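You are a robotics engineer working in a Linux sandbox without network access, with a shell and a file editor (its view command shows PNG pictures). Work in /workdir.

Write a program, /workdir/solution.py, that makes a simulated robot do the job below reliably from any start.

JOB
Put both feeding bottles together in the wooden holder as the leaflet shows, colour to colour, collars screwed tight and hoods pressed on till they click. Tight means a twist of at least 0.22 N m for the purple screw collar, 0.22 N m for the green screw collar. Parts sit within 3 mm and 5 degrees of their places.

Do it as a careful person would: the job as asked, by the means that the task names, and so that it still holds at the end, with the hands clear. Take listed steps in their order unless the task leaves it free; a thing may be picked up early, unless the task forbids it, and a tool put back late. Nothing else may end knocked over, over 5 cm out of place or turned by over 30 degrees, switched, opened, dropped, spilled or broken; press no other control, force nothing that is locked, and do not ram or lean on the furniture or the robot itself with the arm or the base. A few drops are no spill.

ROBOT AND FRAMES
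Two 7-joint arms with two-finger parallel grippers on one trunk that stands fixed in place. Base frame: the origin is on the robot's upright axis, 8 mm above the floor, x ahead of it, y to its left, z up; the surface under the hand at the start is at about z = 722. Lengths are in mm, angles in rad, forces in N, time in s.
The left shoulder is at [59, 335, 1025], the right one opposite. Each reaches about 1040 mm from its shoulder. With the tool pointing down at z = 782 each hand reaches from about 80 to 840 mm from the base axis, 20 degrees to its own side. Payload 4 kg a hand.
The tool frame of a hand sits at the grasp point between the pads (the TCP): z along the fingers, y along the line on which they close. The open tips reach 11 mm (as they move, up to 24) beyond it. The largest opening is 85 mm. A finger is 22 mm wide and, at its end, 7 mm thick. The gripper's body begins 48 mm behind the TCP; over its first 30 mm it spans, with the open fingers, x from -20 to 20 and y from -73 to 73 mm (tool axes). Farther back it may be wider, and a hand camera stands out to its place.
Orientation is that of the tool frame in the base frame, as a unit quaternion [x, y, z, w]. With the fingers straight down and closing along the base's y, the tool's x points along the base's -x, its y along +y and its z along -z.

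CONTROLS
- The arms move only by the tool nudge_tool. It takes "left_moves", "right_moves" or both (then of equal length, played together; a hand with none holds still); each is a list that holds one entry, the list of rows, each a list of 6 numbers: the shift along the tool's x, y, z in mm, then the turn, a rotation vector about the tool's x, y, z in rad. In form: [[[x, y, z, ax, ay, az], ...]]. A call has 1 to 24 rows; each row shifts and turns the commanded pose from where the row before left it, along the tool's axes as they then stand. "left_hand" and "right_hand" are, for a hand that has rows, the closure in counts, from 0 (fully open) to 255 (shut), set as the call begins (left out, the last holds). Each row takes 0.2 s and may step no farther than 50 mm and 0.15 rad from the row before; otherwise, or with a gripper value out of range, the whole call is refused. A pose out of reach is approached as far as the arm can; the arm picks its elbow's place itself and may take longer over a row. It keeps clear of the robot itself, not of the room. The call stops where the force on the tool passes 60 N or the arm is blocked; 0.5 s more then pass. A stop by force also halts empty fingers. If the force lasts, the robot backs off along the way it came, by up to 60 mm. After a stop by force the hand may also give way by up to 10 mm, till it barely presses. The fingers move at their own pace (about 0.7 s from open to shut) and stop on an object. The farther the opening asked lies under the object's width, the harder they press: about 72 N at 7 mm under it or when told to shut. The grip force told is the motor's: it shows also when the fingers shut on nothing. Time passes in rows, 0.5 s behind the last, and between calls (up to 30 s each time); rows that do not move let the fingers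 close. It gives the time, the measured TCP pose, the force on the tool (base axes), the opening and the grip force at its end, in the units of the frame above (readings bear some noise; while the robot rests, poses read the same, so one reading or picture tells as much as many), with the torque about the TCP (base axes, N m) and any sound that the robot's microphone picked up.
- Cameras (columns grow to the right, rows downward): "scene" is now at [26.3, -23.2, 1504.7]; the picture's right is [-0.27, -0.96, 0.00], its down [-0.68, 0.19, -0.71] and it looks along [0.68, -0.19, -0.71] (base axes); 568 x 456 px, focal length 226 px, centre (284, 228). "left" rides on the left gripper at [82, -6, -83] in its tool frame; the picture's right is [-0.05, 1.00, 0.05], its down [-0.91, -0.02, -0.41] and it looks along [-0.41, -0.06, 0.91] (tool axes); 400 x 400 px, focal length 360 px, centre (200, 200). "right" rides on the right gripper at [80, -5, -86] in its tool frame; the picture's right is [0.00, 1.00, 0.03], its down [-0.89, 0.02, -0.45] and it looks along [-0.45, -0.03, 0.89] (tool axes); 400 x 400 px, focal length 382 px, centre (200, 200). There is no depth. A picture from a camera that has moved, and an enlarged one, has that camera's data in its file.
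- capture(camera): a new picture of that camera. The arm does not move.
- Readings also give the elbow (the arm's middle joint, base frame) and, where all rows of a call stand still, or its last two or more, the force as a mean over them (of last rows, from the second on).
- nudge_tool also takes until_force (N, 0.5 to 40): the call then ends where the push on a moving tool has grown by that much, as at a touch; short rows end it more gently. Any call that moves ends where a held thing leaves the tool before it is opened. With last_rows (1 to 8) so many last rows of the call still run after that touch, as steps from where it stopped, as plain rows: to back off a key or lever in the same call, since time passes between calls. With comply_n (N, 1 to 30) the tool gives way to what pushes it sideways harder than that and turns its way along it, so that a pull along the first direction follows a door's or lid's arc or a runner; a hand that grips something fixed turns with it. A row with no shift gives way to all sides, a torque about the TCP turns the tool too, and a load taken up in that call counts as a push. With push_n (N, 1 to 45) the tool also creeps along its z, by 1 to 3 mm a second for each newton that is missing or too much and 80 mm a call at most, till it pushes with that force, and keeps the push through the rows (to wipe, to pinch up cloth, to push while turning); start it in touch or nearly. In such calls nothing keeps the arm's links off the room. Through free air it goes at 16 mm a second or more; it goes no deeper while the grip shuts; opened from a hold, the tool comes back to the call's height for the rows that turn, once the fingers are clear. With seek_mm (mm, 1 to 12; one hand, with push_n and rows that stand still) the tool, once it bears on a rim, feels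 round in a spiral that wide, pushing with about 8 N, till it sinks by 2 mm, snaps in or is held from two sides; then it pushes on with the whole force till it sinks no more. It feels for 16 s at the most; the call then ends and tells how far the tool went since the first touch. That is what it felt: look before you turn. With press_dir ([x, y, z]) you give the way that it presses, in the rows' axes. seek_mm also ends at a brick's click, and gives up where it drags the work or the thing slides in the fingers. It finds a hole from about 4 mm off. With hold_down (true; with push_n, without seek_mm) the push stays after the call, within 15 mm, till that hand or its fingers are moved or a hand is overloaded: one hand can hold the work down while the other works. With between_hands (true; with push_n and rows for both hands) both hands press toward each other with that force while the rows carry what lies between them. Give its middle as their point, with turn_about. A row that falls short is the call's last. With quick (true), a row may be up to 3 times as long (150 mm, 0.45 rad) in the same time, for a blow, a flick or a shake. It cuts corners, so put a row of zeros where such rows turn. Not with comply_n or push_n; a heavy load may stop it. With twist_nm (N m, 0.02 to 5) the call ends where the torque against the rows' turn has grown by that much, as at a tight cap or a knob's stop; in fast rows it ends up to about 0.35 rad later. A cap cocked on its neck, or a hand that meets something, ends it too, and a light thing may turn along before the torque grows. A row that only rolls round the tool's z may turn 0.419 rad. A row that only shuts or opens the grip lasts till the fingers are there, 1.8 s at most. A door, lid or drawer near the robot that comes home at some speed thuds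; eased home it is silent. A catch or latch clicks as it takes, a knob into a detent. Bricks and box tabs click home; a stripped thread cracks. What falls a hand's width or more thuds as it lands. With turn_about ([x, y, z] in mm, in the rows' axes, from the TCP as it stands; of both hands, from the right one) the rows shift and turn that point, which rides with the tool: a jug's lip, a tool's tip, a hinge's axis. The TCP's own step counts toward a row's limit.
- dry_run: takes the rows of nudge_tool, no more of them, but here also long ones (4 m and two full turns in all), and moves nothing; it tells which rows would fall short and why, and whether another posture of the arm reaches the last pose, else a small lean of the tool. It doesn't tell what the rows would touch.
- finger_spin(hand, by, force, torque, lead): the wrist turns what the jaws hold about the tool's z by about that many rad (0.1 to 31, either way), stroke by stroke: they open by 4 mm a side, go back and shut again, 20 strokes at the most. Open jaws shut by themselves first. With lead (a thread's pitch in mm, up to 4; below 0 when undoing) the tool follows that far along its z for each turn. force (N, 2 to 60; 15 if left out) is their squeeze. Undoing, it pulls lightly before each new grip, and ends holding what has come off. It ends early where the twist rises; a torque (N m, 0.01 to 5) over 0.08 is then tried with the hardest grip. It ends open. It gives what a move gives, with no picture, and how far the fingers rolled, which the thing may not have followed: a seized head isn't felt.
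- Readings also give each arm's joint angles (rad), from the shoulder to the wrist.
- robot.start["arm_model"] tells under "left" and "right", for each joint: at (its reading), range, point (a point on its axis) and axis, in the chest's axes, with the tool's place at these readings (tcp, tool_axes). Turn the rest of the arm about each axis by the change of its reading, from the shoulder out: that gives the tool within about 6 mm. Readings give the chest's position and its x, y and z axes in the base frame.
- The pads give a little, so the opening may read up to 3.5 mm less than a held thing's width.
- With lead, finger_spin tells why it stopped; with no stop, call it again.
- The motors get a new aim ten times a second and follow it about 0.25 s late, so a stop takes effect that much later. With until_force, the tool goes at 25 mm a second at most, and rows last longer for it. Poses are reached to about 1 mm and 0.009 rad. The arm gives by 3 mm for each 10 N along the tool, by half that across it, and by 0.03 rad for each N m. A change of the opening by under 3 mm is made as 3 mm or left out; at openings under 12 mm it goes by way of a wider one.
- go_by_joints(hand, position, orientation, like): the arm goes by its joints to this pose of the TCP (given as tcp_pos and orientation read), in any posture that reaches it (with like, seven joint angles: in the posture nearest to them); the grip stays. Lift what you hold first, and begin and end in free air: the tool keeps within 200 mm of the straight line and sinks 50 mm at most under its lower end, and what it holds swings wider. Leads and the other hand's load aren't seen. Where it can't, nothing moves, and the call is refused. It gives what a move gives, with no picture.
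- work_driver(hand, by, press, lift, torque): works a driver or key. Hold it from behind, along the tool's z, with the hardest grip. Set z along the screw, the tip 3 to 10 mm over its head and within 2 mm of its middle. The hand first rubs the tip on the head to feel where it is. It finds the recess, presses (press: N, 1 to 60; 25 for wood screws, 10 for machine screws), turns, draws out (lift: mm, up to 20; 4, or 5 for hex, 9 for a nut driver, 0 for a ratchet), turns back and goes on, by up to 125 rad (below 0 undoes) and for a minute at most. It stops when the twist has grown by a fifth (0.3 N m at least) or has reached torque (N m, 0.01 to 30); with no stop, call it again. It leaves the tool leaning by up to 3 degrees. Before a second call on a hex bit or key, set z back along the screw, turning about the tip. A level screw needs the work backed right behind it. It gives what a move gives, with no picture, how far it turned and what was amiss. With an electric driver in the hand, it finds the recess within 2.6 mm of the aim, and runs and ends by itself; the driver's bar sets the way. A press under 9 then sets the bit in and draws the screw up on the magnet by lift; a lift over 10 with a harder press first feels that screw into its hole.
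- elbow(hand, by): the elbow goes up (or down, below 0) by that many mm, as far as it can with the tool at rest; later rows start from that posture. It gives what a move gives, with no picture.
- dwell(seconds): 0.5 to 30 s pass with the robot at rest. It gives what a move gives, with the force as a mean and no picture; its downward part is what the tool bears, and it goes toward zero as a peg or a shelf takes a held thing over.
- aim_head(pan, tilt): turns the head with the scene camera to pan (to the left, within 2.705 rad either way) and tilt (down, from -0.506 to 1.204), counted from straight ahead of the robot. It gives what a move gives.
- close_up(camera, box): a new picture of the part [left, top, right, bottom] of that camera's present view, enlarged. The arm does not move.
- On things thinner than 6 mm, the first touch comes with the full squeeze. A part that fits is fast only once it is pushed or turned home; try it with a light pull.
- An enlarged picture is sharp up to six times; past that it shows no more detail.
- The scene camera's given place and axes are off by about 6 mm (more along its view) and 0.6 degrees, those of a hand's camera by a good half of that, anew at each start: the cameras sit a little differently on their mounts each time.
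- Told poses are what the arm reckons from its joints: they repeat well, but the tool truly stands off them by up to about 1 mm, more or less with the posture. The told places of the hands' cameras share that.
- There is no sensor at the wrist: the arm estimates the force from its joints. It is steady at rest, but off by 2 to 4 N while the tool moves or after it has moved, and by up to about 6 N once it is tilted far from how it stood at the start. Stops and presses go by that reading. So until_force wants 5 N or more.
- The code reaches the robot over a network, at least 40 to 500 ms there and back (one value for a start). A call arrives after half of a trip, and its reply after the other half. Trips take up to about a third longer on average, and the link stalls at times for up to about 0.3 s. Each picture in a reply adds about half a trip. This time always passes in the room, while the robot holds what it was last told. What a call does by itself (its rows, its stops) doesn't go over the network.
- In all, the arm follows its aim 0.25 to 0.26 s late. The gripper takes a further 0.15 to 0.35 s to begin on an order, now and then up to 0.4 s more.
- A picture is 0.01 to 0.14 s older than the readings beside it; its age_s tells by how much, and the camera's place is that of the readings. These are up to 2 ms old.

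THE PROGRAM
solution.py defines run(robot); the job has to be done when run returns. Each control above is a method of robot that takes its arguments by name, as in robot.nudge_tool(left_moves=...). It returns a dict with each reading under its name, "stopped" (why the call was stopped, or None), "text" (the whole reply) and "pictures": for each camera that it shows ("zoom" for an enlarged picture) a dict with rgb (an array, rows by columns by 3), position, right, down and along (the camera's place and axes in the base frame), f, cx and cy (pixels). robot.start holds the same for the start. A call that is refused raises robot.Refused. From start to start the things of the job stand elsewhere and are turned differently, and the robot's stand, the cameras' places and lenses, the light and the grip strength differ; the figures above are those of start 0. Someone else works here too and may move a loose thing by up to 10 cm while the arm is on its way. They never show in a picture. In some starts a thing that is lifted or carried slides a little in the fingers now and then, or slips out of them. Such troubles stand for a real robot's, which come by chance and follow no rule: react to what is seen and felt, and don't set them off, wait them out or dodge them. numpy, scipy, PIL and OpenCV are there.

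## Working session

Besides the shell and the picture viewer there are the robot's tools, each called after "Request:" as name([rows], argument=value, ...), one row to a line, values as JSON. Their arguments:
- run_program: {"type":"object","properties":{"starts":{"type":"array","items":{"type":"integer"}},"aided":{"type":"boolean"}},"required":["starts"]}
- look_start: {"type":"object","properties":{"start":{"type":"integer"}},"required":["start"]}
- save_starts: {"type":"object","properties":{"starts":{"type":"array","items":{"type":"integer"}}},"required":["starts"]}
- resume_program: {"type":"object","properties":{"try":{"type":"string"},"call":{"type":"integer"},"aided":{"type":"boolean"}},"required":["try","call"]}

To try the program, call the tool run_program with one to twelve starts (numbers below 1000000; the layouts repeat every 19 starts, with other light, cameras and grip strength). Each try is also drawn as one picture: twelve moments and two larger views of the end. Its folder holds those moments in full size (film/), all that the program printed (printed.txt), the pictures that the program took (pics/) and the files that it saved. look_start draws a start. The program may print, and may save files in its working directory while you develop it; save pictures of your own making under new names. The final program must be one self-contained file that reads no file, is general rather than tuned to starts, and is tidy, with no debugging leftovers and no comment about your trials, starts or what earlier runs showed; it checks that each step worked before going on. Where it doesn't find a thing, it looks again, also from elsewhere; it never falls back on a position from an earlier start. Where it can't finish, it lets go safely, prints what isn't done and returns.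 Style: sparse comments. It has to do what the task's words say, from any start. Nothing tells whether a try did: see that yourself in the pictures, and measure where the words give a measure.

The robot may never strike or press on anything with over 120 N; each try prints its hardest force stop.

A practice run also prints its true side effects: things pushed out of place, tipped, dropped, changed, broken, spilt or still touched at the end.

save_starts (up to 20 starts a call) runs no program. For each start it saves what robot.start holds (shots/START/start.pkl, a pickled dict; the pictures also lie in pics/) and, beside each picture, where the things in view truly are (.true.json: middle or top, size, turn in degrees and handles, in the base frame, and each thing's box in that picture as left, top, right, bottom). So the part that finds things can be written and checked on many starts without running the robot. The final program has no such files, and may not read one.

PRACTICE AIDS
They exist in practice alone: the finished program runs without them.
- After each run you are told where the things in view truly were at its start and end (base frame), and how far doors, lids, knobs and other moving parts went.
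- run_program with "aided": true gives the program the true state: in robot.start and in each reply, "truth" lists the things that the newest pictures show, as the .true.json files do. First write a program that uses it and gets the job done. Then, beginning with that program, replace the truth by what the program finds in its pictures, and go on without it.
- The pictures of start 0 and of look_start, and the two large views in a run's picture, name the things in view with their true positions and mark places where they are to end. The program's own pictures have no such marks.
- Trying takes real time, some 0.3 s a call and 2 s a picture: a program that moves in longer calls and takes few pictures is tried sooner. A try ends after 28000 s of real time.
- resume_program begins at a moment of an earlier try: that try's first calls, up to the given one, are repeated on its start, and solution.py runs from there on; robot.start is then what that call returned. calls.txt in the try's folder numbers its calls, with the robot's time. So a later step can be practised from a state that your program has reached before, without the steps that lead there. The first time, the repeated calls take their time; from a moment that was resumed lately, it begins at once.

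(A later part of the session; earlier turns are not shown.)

```bash
cd /workdir && cat src/a_base.py src/b_shapes.py src/c_fit.py
```

```text
"""Assembles two feeding bottles in their wooden holder.

The head camera maps the table. Every part is a solid of revolution, so the hand
cameras measure it by fitting its outline: on the table, in the fingers and in its
seat. Lengths are in mm; shapes are nominal and share one scale that is measured.
"""
import itertools
from collections import Counter

import cv2
import numpy as np
from scipy import ndimage
from scipy.optimize import least_squares
from scipy.spatial.distance import cdist
from scipy.spatial.transform import Rotation

UP = np.array([0.0, 0.0, 1.0])
SIDES = {"left": 1, "right": -1}
COLOURS = ("purple", "green")


class Trouble(Exception):
    """A step did not work out."""


# ---------------------------------------------------------------- geometry

def unit(v):
    return v / (np.linalg.norm(v, axis=-1, keepdims=True) + 1e-12)


def length(v):
    return float(np.linalg.norm(v))


def turn(w):
    return cv2.Rodrigues(np.asarray(w, float))[0]


def turn_of(R):
    return Rotation.from_matrix(R).as_rotvec()


def wrap(a):
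    return (a + np.pi) % (2 * np.pi) - np.pi


def heading(v):
    return float(np.arctan2(v[1], v[0]))


def level(a):
    return np.array([np.cos(a), np.sin(a), 0.0])


def angle(a, b):
    return float(np.arccos(np.clip(unit(a) @ unit(b), -1, 1)))


def swing(a, b):
    """The shortest rotation that takes direction a to direction b."""
    w = np.cross(a, b)
    if length(w) < 1e-9:
        w = np.cross(a, [0.6, 0.8, 0.01])
    return turn(unit(w) * angle(a, b))


def at_height(p, z):
    return np.array([p[0], p[1], z], float)


def tool_axes(yaw, tilt=0.0):
    """Fingers down, camera on the side `yaw`, tips leaning to that side by `tilt`."""
    return turn(UP * yaw) @ turn([0, -tilt, 0]) @ np.diag([1.0, -1.0, -1.0])


def tip_reach(opening):
    """How far the finger tips stand beyond the TCP."""
    return float(np.interp(opening, [0, 20, 35, 45, 55, 65, 75, 85], [24.3, 24.1, 23.0, 21.7, 20.0, 17.7, 14.8, 11.2]))


def counts(opening):
    widths, closures = [0, 8.8, 18.5, 35.1, 52.5, 68.4, 85.3], [255, 230, 200, 150, 100, 50, 0]
    return int(round(float(np.interp(opening, widths, closures))))


# ---------------------------------------------------------------- shapes

class Lathe:
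    """A solid of revolution. Its (r, z) profile runs up the outside and down the inside."""

    def __init__(self, outer, inner=(), rings=(), paint=None):
        self.profile = np.array(list(outer) + list(inner), float)
        self.outer = np.array(outer, float)
        self.rings = rings
        self.radius, self.height = self.outer.max(axis=0)
        self.paint = np.array(paint or [*self.profile, outer[0]], float)
        self.solid = np.zeros((int(self.height * 8) + 3, int(self.radius * 8) + 3), np.uint8)
        cv2.fillPoly(self.solid, [np.round(self.profile * 8).astype(np.int32)], 1)
        self.solid = cv2.erode(self.solid, np.ones((3, 3), np.uint8)).astype(bool)
        self.solid[0] = False

    def hides(self, points, eye):
        """Which of the points (own frame) the solid hides from the eye."""
        way = unit(eye - points)
        middle = np.sum((UP * self.height / 2 - points) * way, axis=1)
        span = np.hypot(self.radius, self.height / 2)
        first, last = np.maximum(middle - span, 0.4), np.maximum(middle + span, 0.5)
        steps = first[:, None] + (last - first)[:, None] * np.linspace(0, 1, 70) ** 1.5
        q = points[:, None] + way[:, None] * steps[..., None]
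        r = np.minimum(np.hypot(q[..., 0], q[..., 1]) * 8 + 0.5, self.solid.shape[1] - 1).astype(int)
        z = np.clip(q[..., 2] * 8 + 0.5, 0, self.solid.shape[0] - 1).astype(int)
        return self.solid[z, r].any(axis=1)

    def edges(self, eye, gap):
        """Points and tangents of the outlines and creases that the eye (own frame) sees."""
        rho, azimuth = max(np.hypot(eye[0], eye[1]), 1e-3), heading(eye)
        corners = self.profile
        sides = np.roll(corners, -1, axis=0) - corners
        normals = unit(sides[:, ::-1] * [1, -1])
        found = []

        def circle(r, z, before, after):
            a = np.linspace(0, 2 * np.pi, max(8, int(2 * np.pi * r / gap)), endpoint=False)
            sight = np.stack([rho * np.cos(a) - r, np.full_like(a, eye[2] - z)], axis=1)
            f0, f1 = sight @ before > 0, sight @ after > 0
            sharp = before @ after < 0.75 or before is after
            a = a[(f0 != f1) | (f0 & f1 & sharp)] + azimuth
            zero = np.zeros_like(a)
            found.append(np.stack([r * np.cos(a), r * np.sin(a), z + zero, -np.sin(a), np.cos(a), zero], axis=1))

        for i, ((r, z), side, normal) in enumerate(zip(corners, sides, normals)):
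            if r > 0.5:
                circle(r, z, normals[i - 1], normal)
            if abs(normal[0]) < 1e-3 or max(r, r + side[0]) < 0.5:
                continue
            c = (r * normal[0] - normal[1] * (eye[2] - z)) / (normal[0] * rho)
            if abs(c) < 1:
                n = max(1, int(round(length(side) / gap)))
                rz = corners[i] + side * ((np.arange(n) + 0.5) / n)[:, None]
                for a in (azimuth + np.arccos(c), azimuth - np.arccos(c)):
                    lift = np.array([level(a), UP])
                    found.append(np.hstack([rz @ lift, np.tile(unit(side) @ lift, (n, 1))]))
        wall = np.array([1.0, 0.0])
        for r, z in self.rings:
            circle(r, z, wall, wall)
        found = np.vstack(found)
        found = found[~self.hides(found[:, :3], eye)]
        return found[:, :3], found[:, 3:]

    def patches(self, painted=False):
        """Quadrilaterals that cover the surface, or its coloured part."""
        rz = self.paint if painted else np.vstack([self.profile, self.profile[0]])
        a = np.linspace(0, 2 * np.pi, 17)
        grid = np.stack([np.outer(rz[:, 0], np.cos(a)), np.outer(rz[:, 0], np.sin(a)),
                         np.outer(rz[:, 1], np.ones_like(a))], axis=-1)
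        return np.stack([grid[:-1, :-1], grid[1:, :-1], grid[1:, 1:], grid[:-1, 1:]], axis=2).reshape(-1, 4, 3)

    def distance(self, q):
        """A rough distance of points (own frame) from the solid."""
        z = np.clip(q[..., 2], 0, self.height)
        widest = np.maximum.accumulate(self.outer[::-1, 0])[::-1]
        out = np.hypot(q[..., 0], q[..., 1]) - np.interp(z - 4, self.outer[:, 1], widest)
        over = np.maximum(q[..., 2] - self.height, -q[..., 2])
        return np.hypot(np.maximum(out, 0), np.maximum(over, 0)) + np.minimum(np.maximum(out, over), 0)


class Block:
    """A block with two round holes in its top, on its x axis."""

    def __init__(self, size, pitch, bore, floor):
        self.half = np.array(size[:2]) / 2
        self.height, self.pitch, self.bore, self.floor = size[2], pitch, bore, floor
        self.radius = length(self.half)
        self.top = np.array([[*(self.half * k), self.height] for k in ((1, 1), (-1, 1), (-1, -1), (1, -1))])

    def hides(self, points, eye):
        way = eye - points
        on_top = points + way * ((self.height - points[:, 2]) / way[:, 2])[:, None]
        q = points[:, None] + (on_top - points)[:, None] * np.linspace(0.1, 1, 8)[:, None]
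        return (points[:, 2] < self.height - 0.1) & (abs(q[..., :2]) < self.half).all(axis=2).any(axis=1)

    def edges(self, eye, gap):
        points, tangents = [], []
        for a, b in zip(self.top, np.roll(self.top, -1, axis=0)):
            f = np.linspace(0.05, 0.95, int(length(b - a) / gap / 2))[:, None]
            points.append(a + (b - a) * f)
            tangents.append(unit(b - a) + 0 * f)
        a = np.linspace(0, 2 * np.pi, int(2 * np.pi * self.bore / gap), endpoint=False)
        for x in (-self.pitch, self.pitch):
            points.append(np.stack([x + self.bore * np.cos(a), self.bore * np.sin(a), self.height + 0 * a], axis=1))
            tangents.append(np.stack([-np.sin(a), np.cos(a), 0 * a], axis=1))
        return np.vstack(points), np.vstack(tangents)

    def patches(self, painted=False):
        top, foot = self.top, self.top * [1, 1, 0]
        return np.array([top[::-1]] + [[top[i - 1], top[i], foot[i], foot[i - 1]] for i in range(4)])

    def distance(self, q):
        return box_distance(q, np.array([*-self.half, 0]), np.array([*self.half, self.height]))


def box_distance(q, low, high):
    d = np.maximum(low - q, q - high)
    return np.linalg.norm(np.maximum(d, 0), axis=-1) + np.minimum(d.max(axis=-1), 0)


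SHAPES = {
    "holder": Block((190, 86, 36), pitch=51, bore=27.2, floor=10),
    "stand": Block((90, 60, 36), pitch=25, bore=5.7, floor=6),
    "bottle": Lathe([(0, 0), (23, 0), (26, 3), (26, 92), (17, 108), (17, 122)],
                    [(15.2, 122), (15.2, 108), (0, 108)],
                    rings=[(26, 70), (26, 86)], paint=[(26, 70), (26, 86)]),
    "insert": Lathe([(4.6, 0), (13.5, 0), (14.5, 1), (14.5, 8), (17.8, 8), (17.8, 10), (11.2, 10), (11.2, 19),
                     (10, 20)], [(6.2, 20), (4.6, 18.4)]),
    "tube": Lathe([(2, 0), (3.2, 0), (4.2, 2), (4.2, 90), (7.5, 90), (7.5, 99), (6.5, 100)], [(2, 100)]),
    "teat": Lathe([(12, 0), (17.8, 0), (17.8, 2.2), (13.9, 2.2), (13.8, 16), (11.3, 24), (5.5, 31), (4.3, 37),
                   (5.5, 40.5), (4, 44), (0, 46)], [(0, 30), (10, 22)]),
    "collar": Lathe([(19.5, 0), (23.6, 0), (23.6, 12), (21.2, 12), (21.2, 18), (20.2, 19)],
                    [(14.2, 19), (14.2, 16.5), (19.5, 16.5)]),
    "hood": Lathe([(22, 0), (24, 0), (24, 37), (14, 52), (10, 53.6), (0, 54)], [(0, 52), (22, 36)],
                  rings=[(24, 4)]),
}


class Body:
    """A shape at a place: `p` is the middle of its foot, the columns of `R` are its axes."""

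    def __init__(self, kind, p, scale, R=None, colour=None, squash=1.0):
        self.kind, self.colour, self.scale, self.squash = kind, colour, scale, squash
        self.shape = SHAPES[kind]
        self.p = np.array(p, float)
        self.R = np.eye(3) if R is None else R
        self.stretch = scale * np.array([1, squash, 1])
        self.score = 0.0

    @property
    def sort(self):
        return self.kind, self.colour

    @property
    def axis(self):
        return self.R[:, 2]

    @property
    def lean(self):
        return angle(self.axis, UP)

    @property
    def middle(self):
        return self.at(self.shape.height / 2)

    @property
    def top(self):
        return self.at(self.shape.height)

    @property
    def span(self):
        """The radius of a ball round the middle that holds the body."""
        return self.scale * np.hypot(self.shape.radius, self.shape.height / 2)

    @property
    def surface(self):
        return self.world(self.shape.patches()).reshape(-1, 3)

    def at(self, height):
        return self.p + self.axis * height * self.scale

    def local(self, points):
        return (points - self.p) @ self.R / self.stretch

    def world(self, points):
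        return (points * self.stretch) @ self.R.T + self.p

    def posed(self, p, R=None):
        return Body(self.kind, p, self.scale, self.R if R is None else R, self.colour, self.squash)

    def turned(self, R, pivot):
        return self.posed(pivot + R @ (self.p - pivot), R @ self.R)

    def resting(self, z):
        """This body, raised or lowered till it touches the level z."""
        return self.posed(self.p + UP * (z - self.surface[:, 2].min()))

    def carried(self, p, R):
        """This body, given in a frame at (p, R), in the base frame."""
        return self.posed(p + R @ self.p, R @ self.R)

    def seen_from(self, p, R):
        return self.posed(R.T @ (self.p - p), R.T @ self.R)

    def hides(self, points, eye):
        way = unit(eye - points)
        near = np.linalg.norm(np.cross(self.middle - points, way), axis=1) < self.span
        near[near] = self.shape.hides(self.local(points[near]), self.local(eye))
        return near

    def distance(self, points):
        return self.shape.distance(self.local(points)) * self.scale

    def edges(self, eye, gap):
        points, tangents = self.shape.edges(self.local(eye), gap)
        return self.world(points), unit(tangents * self.stretch) @ self.R.T

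    def hole(self, sign):
        """The middle of the floor of one of a block's holes."""
        return self.world(np.array([sign * self.shape.pitch, 0, self.shape.floor]))


class Fingers:
    """The finger pads and their links, as far as they show in a hand camera."""

    def __init__(self, p, R, opening):
        self.p, self.R, self.half, self.tip = p, R, opening / 2, tip_reach(opening)

    def hides(self, points, eye):
        q, e = (points - self.p) @ self.R, (eye - self.p) @ self.R
        hidden = np.zeros(len(q), bool)
        boxes = [([-12, self.half - 0.8, -60], [12, self.half + 9, self.tip + 1]),
                 ([-9, self.half + 7, -60], [9, self.half + 17, self.tip - 5]),
                 ([-20, self.half - 3, -90], [20, self.half + 34, self.tip - 37])]
        for (low, high), side in itertools.product(boxes, (1, -1)):
            a = q * [1, side, 1]
            way = e * [1, side, 1] - a + 1e-9
            t0, t1 = (low - a) / way, (high - a) / way
            hidden |= np.maximum(np.minimum(t0, t1).max(axis=1), 0) < np.maximum(t0, t1).min(axis=1)
        return hidden


# ---------------------------------------------------------------- fitting outlines

class View:
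    """A picture with its camera: `eye` is its place, the rows of `axes` its right, down and along."""

    def __init__(self, rgb, eye, axes, f, centre):
        self.rgb, self.eye, self.axes, self.f = rgb, eye, axes, f
        self.centre = np.array(centre, float)
        self.size = np.array(rgb.shape[1::-1])
        self._slopes = None

    @classmethod
    def of(cls, picture):
        u, _, vt = np.linalg.svd([picture["right"], picture["down"], picture["along"]])
        centre = picture["cx"] - 0.5, picture["cy"] - 0.5
        return cls(np.asarray(picture["rgb"]), np.array(picture["position"], float), u @ vt, picture["f"], centre)

    def corrected(self, error):
        """The view with its camera shifted and turned, along and about its own axes."""
        return View(self.rgb, self.eye + error[:3] @ self.axes, turn(error[3:]).T @ self.axes, self.f, self.centre)

    def project(self, points):
        q = (points - self.eye) @ self.axes.T
        return q[..., :2] / np.maximum(q[..., 2:], 1.0) * self.f + self.centre

    def on_plane(self, pixels, z):
        flat = (np.asarray(pixels, float) - self.centre) / self.f
        ray = np.concatenate([flat, np.ones_like(flat[..., :1])], axis=-1) @ self.axes
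        return self.eye + ray * (z - self.eye[2]) / np.minimum(ray[..., 2:], -0.02)

    def mm_per_pixel(self, point):
        return max((point - self.eye) @ self.axes[2], 1.0) / self.f

    def shows(self, pixels, margin=3):
        return ((pixels >= margin) & (pixels < self.size - 1 - margin)).all(axis=-1)

    def shrunk(self, factor):
        if factor > 0.9:
            return self
        rgb = cv2.resize(self.rgb, None, fx=factor, fy=factor, interpolation=cv2.INTER_AREA)
        return View(rgb, self.eye, self.axes, self.f * factor, (self.centre + 0.5) * factor - 0.5)

    def cropped(self, pixel, half):
        low = np.clip(pixel - half, 0, self.size - 8).astype(int)
        high = np.clip(pixel + half, low + 8, self.size).astype(int)
        return View(self.rgb[low[1]:high[1], low[0]:high[0]], self.eye, self.axes, self.f, self.centre - low)

    def contrast(self, pixels, normals):
        """Edge strength across the normals at the pixels (n, m, 2), in units of the grain."""
        if self._slopes is None:
            image = cv2.GaussianBlur(np.log(self.rgb.astype(np.float32) + 25), (0, 0), 0.9)
            grey = image.mean(axis=2, keepdims=True)
            image = grey + 1.8 * (image - grey)
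            dx, dy = cv2.Scharr(image, -1, 1, 0) / 32, cv2.Scharr(image, -1, 0, 1) / 32
            grain = np.clip(np.percentile(np.sqrt((dx * dx + dy * dy).sum(axis=2)), 35), 0.005, 0.012)
            self._slopes = dx / grain, dy / grain
        where = np.ascontiguousarray(pixels, np.float32)
        dx, dy = (cv2.remap(d, where, None, cv2.INTER_LINEAR) for d in self._slopes)
        nx, ny = (normals[:, None, None, k].astype(np.float32) for k in (0, 1))
        across, along = dx * nx + dy * ny, dy * nx - dx * ny
        across, along = (np.sqrt(np.einsum("ijk,ijk->ij", d, d)) for d in (across, along))
        return np.maximum(across - 1.3 * along, 0)

    def mask(self, body, painted=False):
        mask = np.zeros(self.size[::-1], np.uint8)
        quads = body.world(body.shape.patches(painted))
        facing = np.cross(quads[:, 3] - quads[:, 1], quads[:, 2] - quads[:, 0])
        quads = quads[np.sum(facing * (self.eye - quads[:, 0]), axis=1) > 0]
        for quad in np.round(np.clip(self.project(quads), -4000, 4000) * 4).astype(np.int32):
            cv2.fillConvexPoly(mask, quad, 1, shift=2)
        return mask > 0


def image_normals(view, points, tangents):
    return unit(view.project(points + tangents * 0.1) - view.project(points))[:, ::-1] * [1, -1]


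def outline(view, body, screens=(), spacing=4.0):
    """A body's visible edges: points in space, their pixels and their normals in the picture."""
    gap = np.clip(spacing * view.mm_per_pixel(body.middle), 0.9, 5.0)
    points, tangents = body.edges(view.eye, gap)
    keep = view.shows(view.project(points))
    for screen in screens:
        keep &= ~screen.hides(points, view.eye)
    points, tangents = points[keep], tangents[keep]
    return points, view.project(points), image_normals(view, points, tangents)


def nearest_edges(view, pixels, normals, reach):
    """For each pixel, the offset along its normal of the likeliest edge, and how clear that is (0 to 1)."""
    offsets = np.arange(-np.ceil(reach) - 0.5, np.ceil(reach) + 0.6, 0.5)
    c = view.contrast(pixels[:, None] + normals[:, None] * offsets[:, None], normals)
    before, here, after = c[:, :-2], c[:, 1:-1], c[:, 2:]
    clear = here ** 2 / (here ** 2 + 6) * ((here >= before) & (here > after))
    k = np.argmax(clear * here ** 0.15 * np.exp(-(offsets[1:-1] / reach) ** 2), axis=1)
    a, b, d, clear = (v[np.arange(len(k)), k] for v in (before, here, after, clear))
    return offsets[k + 1] + 0.25 * np.clip((a - d) / (a - 2 * b + d - 1e-6), -1, 1), clear


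def slide(view, body, screens, reach):
    """The shift in pixels, up to `reach` mm, that lays the body's outline best on the picture's edges."""
    small = view.shrunk(view.mm_per_pixel(body.middle) / max(0.3, reach / 26))
    _, pixels, normals = outline(small, body, screens, 3.0)
    if len(pixels) < 10:
        return np.zeros(2)
    n = int(np.ceil(reach / small.mm_per_pixel(body.middle)))
    shifts = np.mgrid[-n:n + 1, -n:n + 1].reshape(2, -1).T
    shifts = shifts[np.hypot(*shifts.T) <= n]
    skip = len(pixels) // 160 + 1
    c = small.contrast(pixels[::skip, None] + shifts, normals[::skip])
    score = (c / (c + 5)).mean(axis=0) * (1 - 0.1 * (np.hypot(*shifts.T) / n) ** 2)
    return shifts[np.argmax(score)] * view.f / small.f


def freedom(shift, tilt=(0, 0, 0), R=np.eye(3)):
    """How far a fit may move a body: expected errors along and about the columns of R."""
    return np.kron(np.eye(2), R) * np.array([*shift, *tilt], float)


def clearest(bodies):
    return max(bodies, key=lambda body: body.score)


def fit(view, guess, free, screens=(), search=0.0, reach=2.0, pivot=None):
    """The body near `guess` whose outline matches the picture; its score is the share that does."""
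    pivot = guess.middle if pivot is None else pivot

    def posed(x):
        d = free @ x
        R = turn(d[3:])
        return guess.posed(pivot + d[:3] + R @ (guess.p - pivot), R @ guess.R)

    def flow(points, x):
        arm = points - pivot - (free @ x)[:3]
        moves = free[:3].T[:, None] + np.cross(free[3:].T[:, None], arm)
        return (view.project(points + moves * 1e-3) - view.project(points)) * 1e3

    x = np.zeros(6)
    if search:
        J = flow(guess.middle[None], x)[:, 0].T
        x = J.T @ np.linalg.solve(J @ J.T + 0.01 * np.eye(2), slide(view, guess, screens, search))
    fine = view.mm_per_pixel(guess.middle)
    tolerance = max(0.22, 0.9 * fine)
    for span in np.geomspace(max(reach, 2.5 * fine, search / 16), 2 * tolerance, 6):
        points, pixels, normals = outline(view, posed(x), screens)
        if len(points) < 12:
            return posed(x)
        offset, clear = nearest_edges(view, pixels, normals, span / fine)
        J = (flow(points, x) * normals).sum(axis=2).T * fine
        step = np.zeros(6)
        for spread in (span, span / 2, span / 3):
            w = clear / (1 + ((offset * fine - J @ step) / spread) ** 2) ** 2
            w *= min(1, 60 / len(w)) / tolerance ** 2
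            step = np.linalg.solve((J.T * w) @ J + np.eye(6), (J.T * w) @ offset * fine - x)
        x = x + step
    body = posed(x)
    body.score = float(np.mean(clear * np.exp(-0.5 * ((offset * fine - J @ step) / tolerance) ** 2)))
    return body
```

```bash
cd /workdir && cat src/d_find.py src/g_plan.py
```

```text
# ---------------------------------------------------------------- finding parts

# Log red/green, log blue/green and log brightness, each less that of the table top.
TINTS = [("table", 0, 0, 0), ("table", 0, 0, -0.4), ("grey", 0.17, -0.1, 0.2), ("dark", 0.2, -0.11, -0.8),
         ("white", 0.27, -0.23, 0.45), ("wood", 0.42, -0.51, 0.15), ("blue", -0.33, 0.16, 0),
         ("purple", 0.57, 0.43, -0.1), ("purple", 0.35, 0.16, 0),
         ("green", -0.51, -0.55, -0.25), ("green", -0.18, -0.36, -0.1)]
PAINTS = {"holder": "wood", "teat": "wood", "insert": "white", "tube": "blue"}
# The leans at which a part comes to rest when it has fallen over.
FALLEN = {"bottle": [1.571], "insert": [1.13, 2.2, np.pi], "tube": [1.534], "teat": [1.876],
          "collar": [1.571, np.pi], "hood": [1.571, np.pi]}
HEADINGS = np.arange(24) * np.pi / 12


def disc(radius):
    return cv2.getStructuringElement(cv2.MORPH_ELLIPSE, (2 * max(1, int(radius)) + 1,) * 2)


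def grown(mask, radius):
    return cv2.dilate(mask.astype(np.uint8), disc(radius)) > 0


def opened(mask, radius):
    return cv2.morphologyEx(mask.astype(np.uint8), cv2.MORPH_OPEN, disc(radius)) > 0


def blobs(mask, least):
    """The pixels (x, y) of each connected patch of at least that area, the largest first."""
    count, labels, stats, _ = cv2.connectedComponentsWithStats(mask.astype(np.uint8))
    large = [k for k in range(1, count) if stats[k, cv2.CC_STAT_AREA] >= least]
    return sorted((np.argwhere(labels == k)[:, ::-1] for k in large), key=len, reverse=True)


class Sighting:
    """A view of the table with its pixels sorted by colour; `bare` are points that mostly show the top."""

    def __init__(self, view, bare):
        self.view = view
        r, g, b = np.log(cv2.GaussianBlur(view.rgb, (0, 0), 0.8).astype(np.float32) + 8).transpose(2, 0, 1)
        tint = np.stack([r - g, b - g, (r + g + b) / 3], axis=-1)
        bare = bare[view.shows(view.project(bare))]
        tint -= np.median(self.sample(tint, bare), axis=0)
        self.nearest = np.argmin([(tint - np.float32(t[1:])) ** 2 @ np.float32([1, 1, 0.1]) for t in TINTS], axis=0)
        self.grain = view.mm_per_pixel(bare.mean(axis=0))

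    def sample(self, image, points):
        x, y = np.moveaxis(np.clip(self.view.project(points) + 0.5, 0, self.view.size - 1).astype(int), -1, 0)
        return image[y, x]

    def painted(self, paint):
        return np.array([t[0] == paint for t in TINTS])[self.nearest]

    def covered(self, bodies):
        mask = np.zeros(self.nearest.shape, bool)
        for body in bodies:
            mask |= self.view.mask(body)
        return mask

    def rim(self, z):
        """The outline of the table top."""
        top = blobs(opened(self.painted("table"), 8 / self.grain), 1)[0]
        return self.view.on_plane(cv2.convexHull(top.astype(np.int32))[:, 0], z)[:, :2].astype(np.float32)

    def paper(self, table):
        """Where the leaflet is, whose pictures look like the parts."""
        mask = np.zeros(self.nearest.shape, np.uint8)
        for blob in blobs(opened(self.painted("white"), 2 / self.grain), 4000 / self.grain ** 2):
            inside = [p for p in blob[::len(blob) // 1500 + 1] if table.inset(self.view.on_plane(p, table.z)) > 40]
            if len(inside) > 2:
                cv2.fillConvexPoly(mask, cv2.convexHull(np.int32(inside)), 1)
        return mask > 0

    def matched(self, evidence, body, pixel, reach):
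        """How well a body's colour agrees with the evidence within `reach` mm of a pixel, and the body there."""
        view, z = self.view, body.middle[2]
        body = body.posed(body.p + view.on_plane(pixel, z) - body.middle)
        fine = view.mm_per_pixel(body.middle)
        half = int((1.3 * body.span + 6) / fine)
        blank = np.zeros((2 * half + 1, 2 * half + 1, 3), np.uint8)
        inner = View(blank, view.eye, view.axes, view.f, view.centre - pixel + half).mask(body, painted=True)
        around = grown(inner, 5 / fine) & ~grown(inner, 1)
        pattern = inner / (inner.sum() + 1) - 0.5 * around / (around.sum() + 1)
        reach = int(reach / fine)
        window = cv2.getRectSubPix(evidence, (2 * (half + reach) + 1,) * 2, tuple(map(float, pixel)))
        _, merit, _, where = cv2.minMaxLoc(cv2.matchTemplate(window, pattern.astype(np.float32), cv2.TM_CCORR))
        return merit, body.posed(body.p + view.on_plane(pixel + where - reach, z) - body.middle)

    def find(self, table, wanted, known):
        """Bodies of the wanted sorts, the clearest first. The known ones explain what they cover."""
        wanted, found = list(wanted), []
        paper = self.paper(table)
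        covered = grown(self.covered(known) | opened(self.painted("blue"), 20 / self.grain), 2 / self.grain)
        for bar, paint in itertools.product((1.5, 1.25, 1.0, 0.85), ("wood", *COLOURS, "blue", "white")):
            painted = self.painted(paint)
            for blob in blobs(opened(painted & ~covered, 1), 90 / self.grain ** 2):
                sorts = {s for s in wanted if PAINTS.get(s[0], s[1]) == paint}
                if not sorts or table.inset(self.view.on_plane(blob.mean(axis=0), table.z + 30)) < -30:
                    continue
                evidence = np.where(covered, 0, np.where(painted, 1, -0.6)).astype(np.float32)
                evidence[[0, -1]] = evidence[:, [0, -1]] = 0
                reach = 25 + min(np.ptp(blob, axis=0).max() * self.grain / 2, 60)
                trials = [self.matched(evidence, b, blob.mean(axis=0), reach)
                          for s in sorts for b in table.poses(*s, fallen=bar < 1.5)]
                trials = [(merit, b) for merit, b in trials if merit > bar - 0.6 and table.inset(b.middle) > 0
                          and not self.sample(paper, b.top if b.kind == "holder" else b.p)]
                trials.sort(key=lambda t: 0.3 * (t[1].lean > 0.3) - t[0])
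                trials = [(merit, fit(self.view, b, sliding(b, 6, 0.5), known + found, search=6, reach=4))
                          for merit, b in trials[:5]]
                merits = [merit + b.score - 0.12 * (b.lean > 0.3) for merit, b in trials]
                if trials and max(merits) > bar:
                    body = trials[np.argmax(merits)][1]
                    wanted.remove(body.sort)
                    found.append(body)
                    covered |= grown(self.view.mask(body), 2 / self.grain)
        return found

    def follow_holder(self, table):
        """The holder, sought round its last place; the bottles in it may hide much of it."""
        old = table.holder
        evidence = np.float32(self.painted("wood")) - self.painted("table") - 2 * np.float32(self.paper(table))
        trials = [self.matched(evidence, b, self.view.project(old.middle), 130) for b in table.poses(*old.sort, False)]
        options = []
        for merit, body in sorted(trials, key=lambda t: -t[0])[:5]:
            screens = [b.seen_from(old.p, old.R).carried(body.p, body.R) for b in table.stacked()]
            body = fit(self.view, body, sliding(body, 6, 0.5), screens, search=10, reach=4)
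            options.append((merit + body.score, body))
        return max(options, key=lambda option: option[0])[1]

    def find_stand(self, table, tubes, screens):
        """The block that these tubes stand in."""
        pitch = SHAPES["stand"].pitch * table.scale
        ways = [heading(tubes[1].p - tubes[0].p)] if len(tubes) > 1 else HEADINGS
        guesses = [Body("stand", at_height(tubes[0].p, table.z) + level(a) * pitch, table.scale, turn(UP * a))
                   for a in ways]
        return clearest(fit(self.view, g, sliding(g, 1, 0.5), screens, reach=5) for g in guesses)


def sliding(body, across, up):
    """The freedom of a body that rests on something level."""
    spins = isinstance(body.shape, Block) or 0.3 < body.lean < 2.8
    return freedom((across, across, up), (0.004, 0.004, 0.1 * spins))


# ---------------------------------------------------------------- planning

# The width at which a part is gripped, and the height on it down to which the fingers reach.
GRIPS = {"bottle": (52, 66), "insert": (22.4, 11.2), "tube": (15, 91), "teat": (27.6, 6),
         "collar": (46.5, 3), "hood": (48, 14)}
STEADY_AT = 58
TILTS = (0, 0.15, 0.3, 0.45, 0.6, 0.75, 0.9, 1.05, 1.2, 1.4, 1.9, 2.1, 2.4,
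         -0.2, -0.45, -0.7, -0.9, -1.1, -1.4, -1.9, -2.1, -2.4)
SPARE = 20


def width_of(body, tilt=0.0):
    return (GRIPS[body.kind][0] if abs(tilt) < 1.7 else 2 * body.shape.radius) * body.scale


def grasp_pose(body, yaw, tilt, floor, low=None):
    """The tool's pose for a grip across the body's axis; yaw and tilt count in the body's frame."""
    R = body.R @ tool_axes(yaw, tilt)
    corner = np.sign(tilt) * PAD * (R[:, 0] - np.cos(2 * tilt) * body.R @ level(yaw))
    tip = body.at(low or GRIPS[body.kind][1]) + corner if abs(tilt) < 1.7 else body.middle + 6 * R[:, 2]
    tip[2] = max(tip[2], floor + 2 + PAD * abs(R[2, 0]))
    return tip - R[:, 2] * tip_reach(width_of(body, tilt)), R


def cheapest(options):
    return min(options, key=lambda option: option[0])


def ball_gap(a, b):
    return float((cdist(a[:, :3], b[:, :3]) - a[:, 3:] - b[:, 3]).min())


class Planner:
    """Chooses hands, grips, viewpoints and paths that are in reach and clear of things."""

    def __init__(self, table, hands):
        self.table, self.hands = table, hands

    def other(self, hand):
        return self.hands[hand is self.hands[0]]

    def gap(self, hand, p, R, q, but=()):
        """How far the hand and its load keep off the table, its things and the other arm."""
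        balls = hand.balls(p, R, q, hand.opening)
        if hand.held:
            points = hand.held.carried(p, R).surface[::9]
            balls = np.vstack([balls, np.c_[points, np.zeros(len(points))]])
        return min(self.table.clearance(balls, but), (balls[:, 2] - balls[:, 3]).min() - self.table.z,
                   ball_gap(balls, self.other(hand).present_balls()))

    def clear_poses(self, hand, poses, gap):
        return [(p, R) for p, R in poses if (q := hand.joints(p, R)) is not None and self.gap(hand, p, R, q) > gap]

    def effort(self, hand, body, yaw, tilt, but, rise=70.0, low=None):
        """How awkward it is to come down on a body with this grip."""
        p, R = grasp_pose(body, yaw, tilt, self.table.z, low)
        if R[2, 2] > 0.05:
            return np.inf
        q, raised = hand.joints(p, R), hand.joints(p + UP * rise, R)
        if q is None or raised is None:
            return np.inf
        balls = hand.balls(p, R, q, width_of(body, tilt) + SPARE)
        gap = min(self.table.clearance(balls, but), (balls[:, 2] - balls[:, 3])[PAD_BALLS:].min() - self.table.z)
        if gap < -6:
            return np.inf
        strain = sum(max(0, 0.7 - j[3]) + 3 * max(0, 0.45 - abs(j[5])) for j in (q, raised))
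        return strain + 0.12 * abs(q[6]) + 0.2 * abs(q[4]) + max(0, 18 - gap) ** 2 / 80 + 2 * max(0, 2 - gap)

    def best_yaw(self, hand, body, tilt, but, rise=70.0):
        across = heading(body.R[2])
        yaws = HEADINGS if abs(body.axis[2]) > 0.95 else (across, across + np.pi)
        return cheapest((self.effort(hand, body, yaw, tilt, but, rise), yaw) for yaw in yaws)

    def carry(self, body, goal, beside, rise):
        """The cheapest way to take a body to a goal in one grip: (cost, hand, tilt, yaw there, yaw at the goal)."""
        ways, picks, puts = [], [], []
        for hand, tilt in itertools.product(self.hands, TILTS):
            hides_tip = body.kind == "tube" and 0.5 < tilt < 1
            slant = abs(tilt) + 0.2 * (tilt < 0) + 1.5 * hides_tip
            pick, yaw = self.best_yaw(hand, body, tilt, [body])
            put, goal_yaw = self.best_yaw(hand, goal, tilt, [body, *beside], rise)
            ways.append((pick + put + slant, hand, tilt, yaw, goal_yaw))
            picks.append(pick + slant / 2)
            puts.append(put + slant)
        return cheapest(ways), min(picks) + min(puts)

    def stopover(self, body):
        """A bare place to set a body down at for a better grip, and the way there."""
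        lies = body.kind == "tube" or body.lean > 2.1
        rest = body.posed(body.p, turn([0, FALLEN[body.kind][0] * lies, 0]))
        options = []
        for spot in self.table.free_spots(but=[body])[:12:4]:
            there = rest.posed(rest.p + spot - rest.middle).resting(self.table.z)
            goals = [there.turned(turn(UP * a), spot) for a in (HEADINGS[::3] if lies else [0])]
            options += [(*self.carry(body, goal, [], 70)[0], goal) for goal in goals]
            if cheapest(options)[0] < 2 + 2 * lies:
                break
        return cheapest(options)

    def vantage(self, hand, p, R, body, but=()):
        """A place near p from which the hand's camera sees as much as it can of a body."""
        others = self.table.bodies(but=[body, *but])
        options = []
        sideways = [np.zeros(3)] + [level(a) * r for r in (30, 60) for a in HEADINGS[::3]]
        for up, side in itertools.product((0, 35, 70, 120), sideways):
            place = p + UP * up + side
            q, detour = hand.joints(place, R), 0.002 * length(place - p)
            if q is None or (options and detour > cheapest(options)[0]) or self.gap(hand, place, R, q) < 12:
                continue
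            view = hand.camera(place, R)
            points = body.edges(view.eye, 5.0)[0]
            seen = view.shows(view.project(points), 15)
            for screen in hand.screens(place, R) + others:
                seen &= ~screen.hides(points, view.eye)
            options.append((1 - seen.mean() + detour, place))
        if not options:
            raise Trouble(f"there is no clear view of the {body.kind}")
        return cheapest(options)[1]

    def path(self, hand, p, R):
        """Poses by which the hand gets to (p, R) over whatever stands between."""
        def raised(place, axes, z):
            place = at_height(place, max(place[2], z))
            inward = -level(heading(place - axes[:, 2] * LINKS[2] - hand.shoulder))
            places = (place + inward * d for d in (0, 15, -15, 30, -30, 60, -60, 100, 150))
            return next(((v, axes) for v in places if hand.joints(v, axes) is not None), None)

        options = []
        for z in min(p[2], hand.p[2]) + np.arange(0, 330, 30):
            poses = [raised(hand.p, hand.R, 0), raised(hand.p, hand.R, z), raised(p, R, z), (p, R)]
            if None in poses:
                continue
            qs = [hand.joints(*pose) for pose in poses]
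            gaps = []
            for a, b in zip(qs, qs[1:]):
                for q in np.linspace(a, b, int(abs(b - a) @ [25, 20, 0, 15, 8, 8, 3]) + 2):
                    joints, axes = hand.chain(q)
                    gaps.append(self.gap(hand, joints[-1], axes, q))
            if min(gaps) > min(25, gaps[0] - 1, gaps[-1] - 1):
                return poses[1:]
            options.append((-min(gaps), poses[1:]))
        if not options or cheapest(options)[0] > -3:
            raise Trouble(f"the {hand.name} hand has no clear way")
        return cheapest(options)[1]

    def screwing(self, stack, steadied):
        """How a collar is turned, as (hand, first yaw, tilt, stroke), and the other hand's (yaw, tilt) at the bottle."""
        bottle, collar = (b.posed(b.p, np.eye(3)) for b in (stack[0], stack[-1]))

        def grips(hand, body, tilt, rise, low=None):
            for yaw in HEADINGS:
                cost = self.effort(hand, body, yaw, tilt, stack, rise, low)
                p, R = grasp_pose(body, yaw, tilt, self.table.z, low)
                yield cost, (yaw, tilt), hand.balls(p, R, hand.joints(p, R), width_of(body) + 12) if cost < 12 else None

        def crowding(balls, others):
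            return 0 if balls is None or others is None else max(0, 15 - ball_gap(balls, others)) ** 2 / 15

        options = [(np.inf,)]
        for hand in self.hands:
            holds = [(15 * steadied, None, None)]
            for tilt in (1.25, 1.4, 1.5) if steadied else ():
                holds += [g for g in grips(self.other(hand), bottle, tilt, 130, STEADY_AT) if g[0] < 12]
            for tilt in (0, 0.15, 0.3, 0.45, 0.6, 0.75):
                turns = list(grips(hand, collar, tilt, 65))
                for cost, hold, holding in holds:
                    costs = [c + crowding(balls, holding) for c, _, balls in turns]
                    for steps in range(2, 4 if hold else 19):
                        worst = np.max([np.roll(costs, k) for k in range(steps + 1)], axis=0)
                        options.append((cost + worst.min() + 2 * tilt + 10 / steps,
                                        (hand, HEADINGS[np.argmin(worst)], tilt, HEADINGS[steps]), hold))
        if not np.isfinite(cheapest(options)[0]):
            raise Trouble("the collar is out of reach")
        return cheapest(options)[1:]

    def reach_for(self, body, beside):
        """The handiest way to come down on a body: (hand, yaw, tilt)."""
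        options = []
        for hand, tilt in itertools.product(self.hands, TILTS[:7]):
            cost, yaw = self.best_yaw(hand, body, tilt, beside)
            options.append((cost + tilt, hand, yaw, tilt))
        if not np.isfinite(cheapest(options)[0]):
            raise Trouble(f"the {body.kind} is out of reach")
        return cheapest(options)[1:]
```

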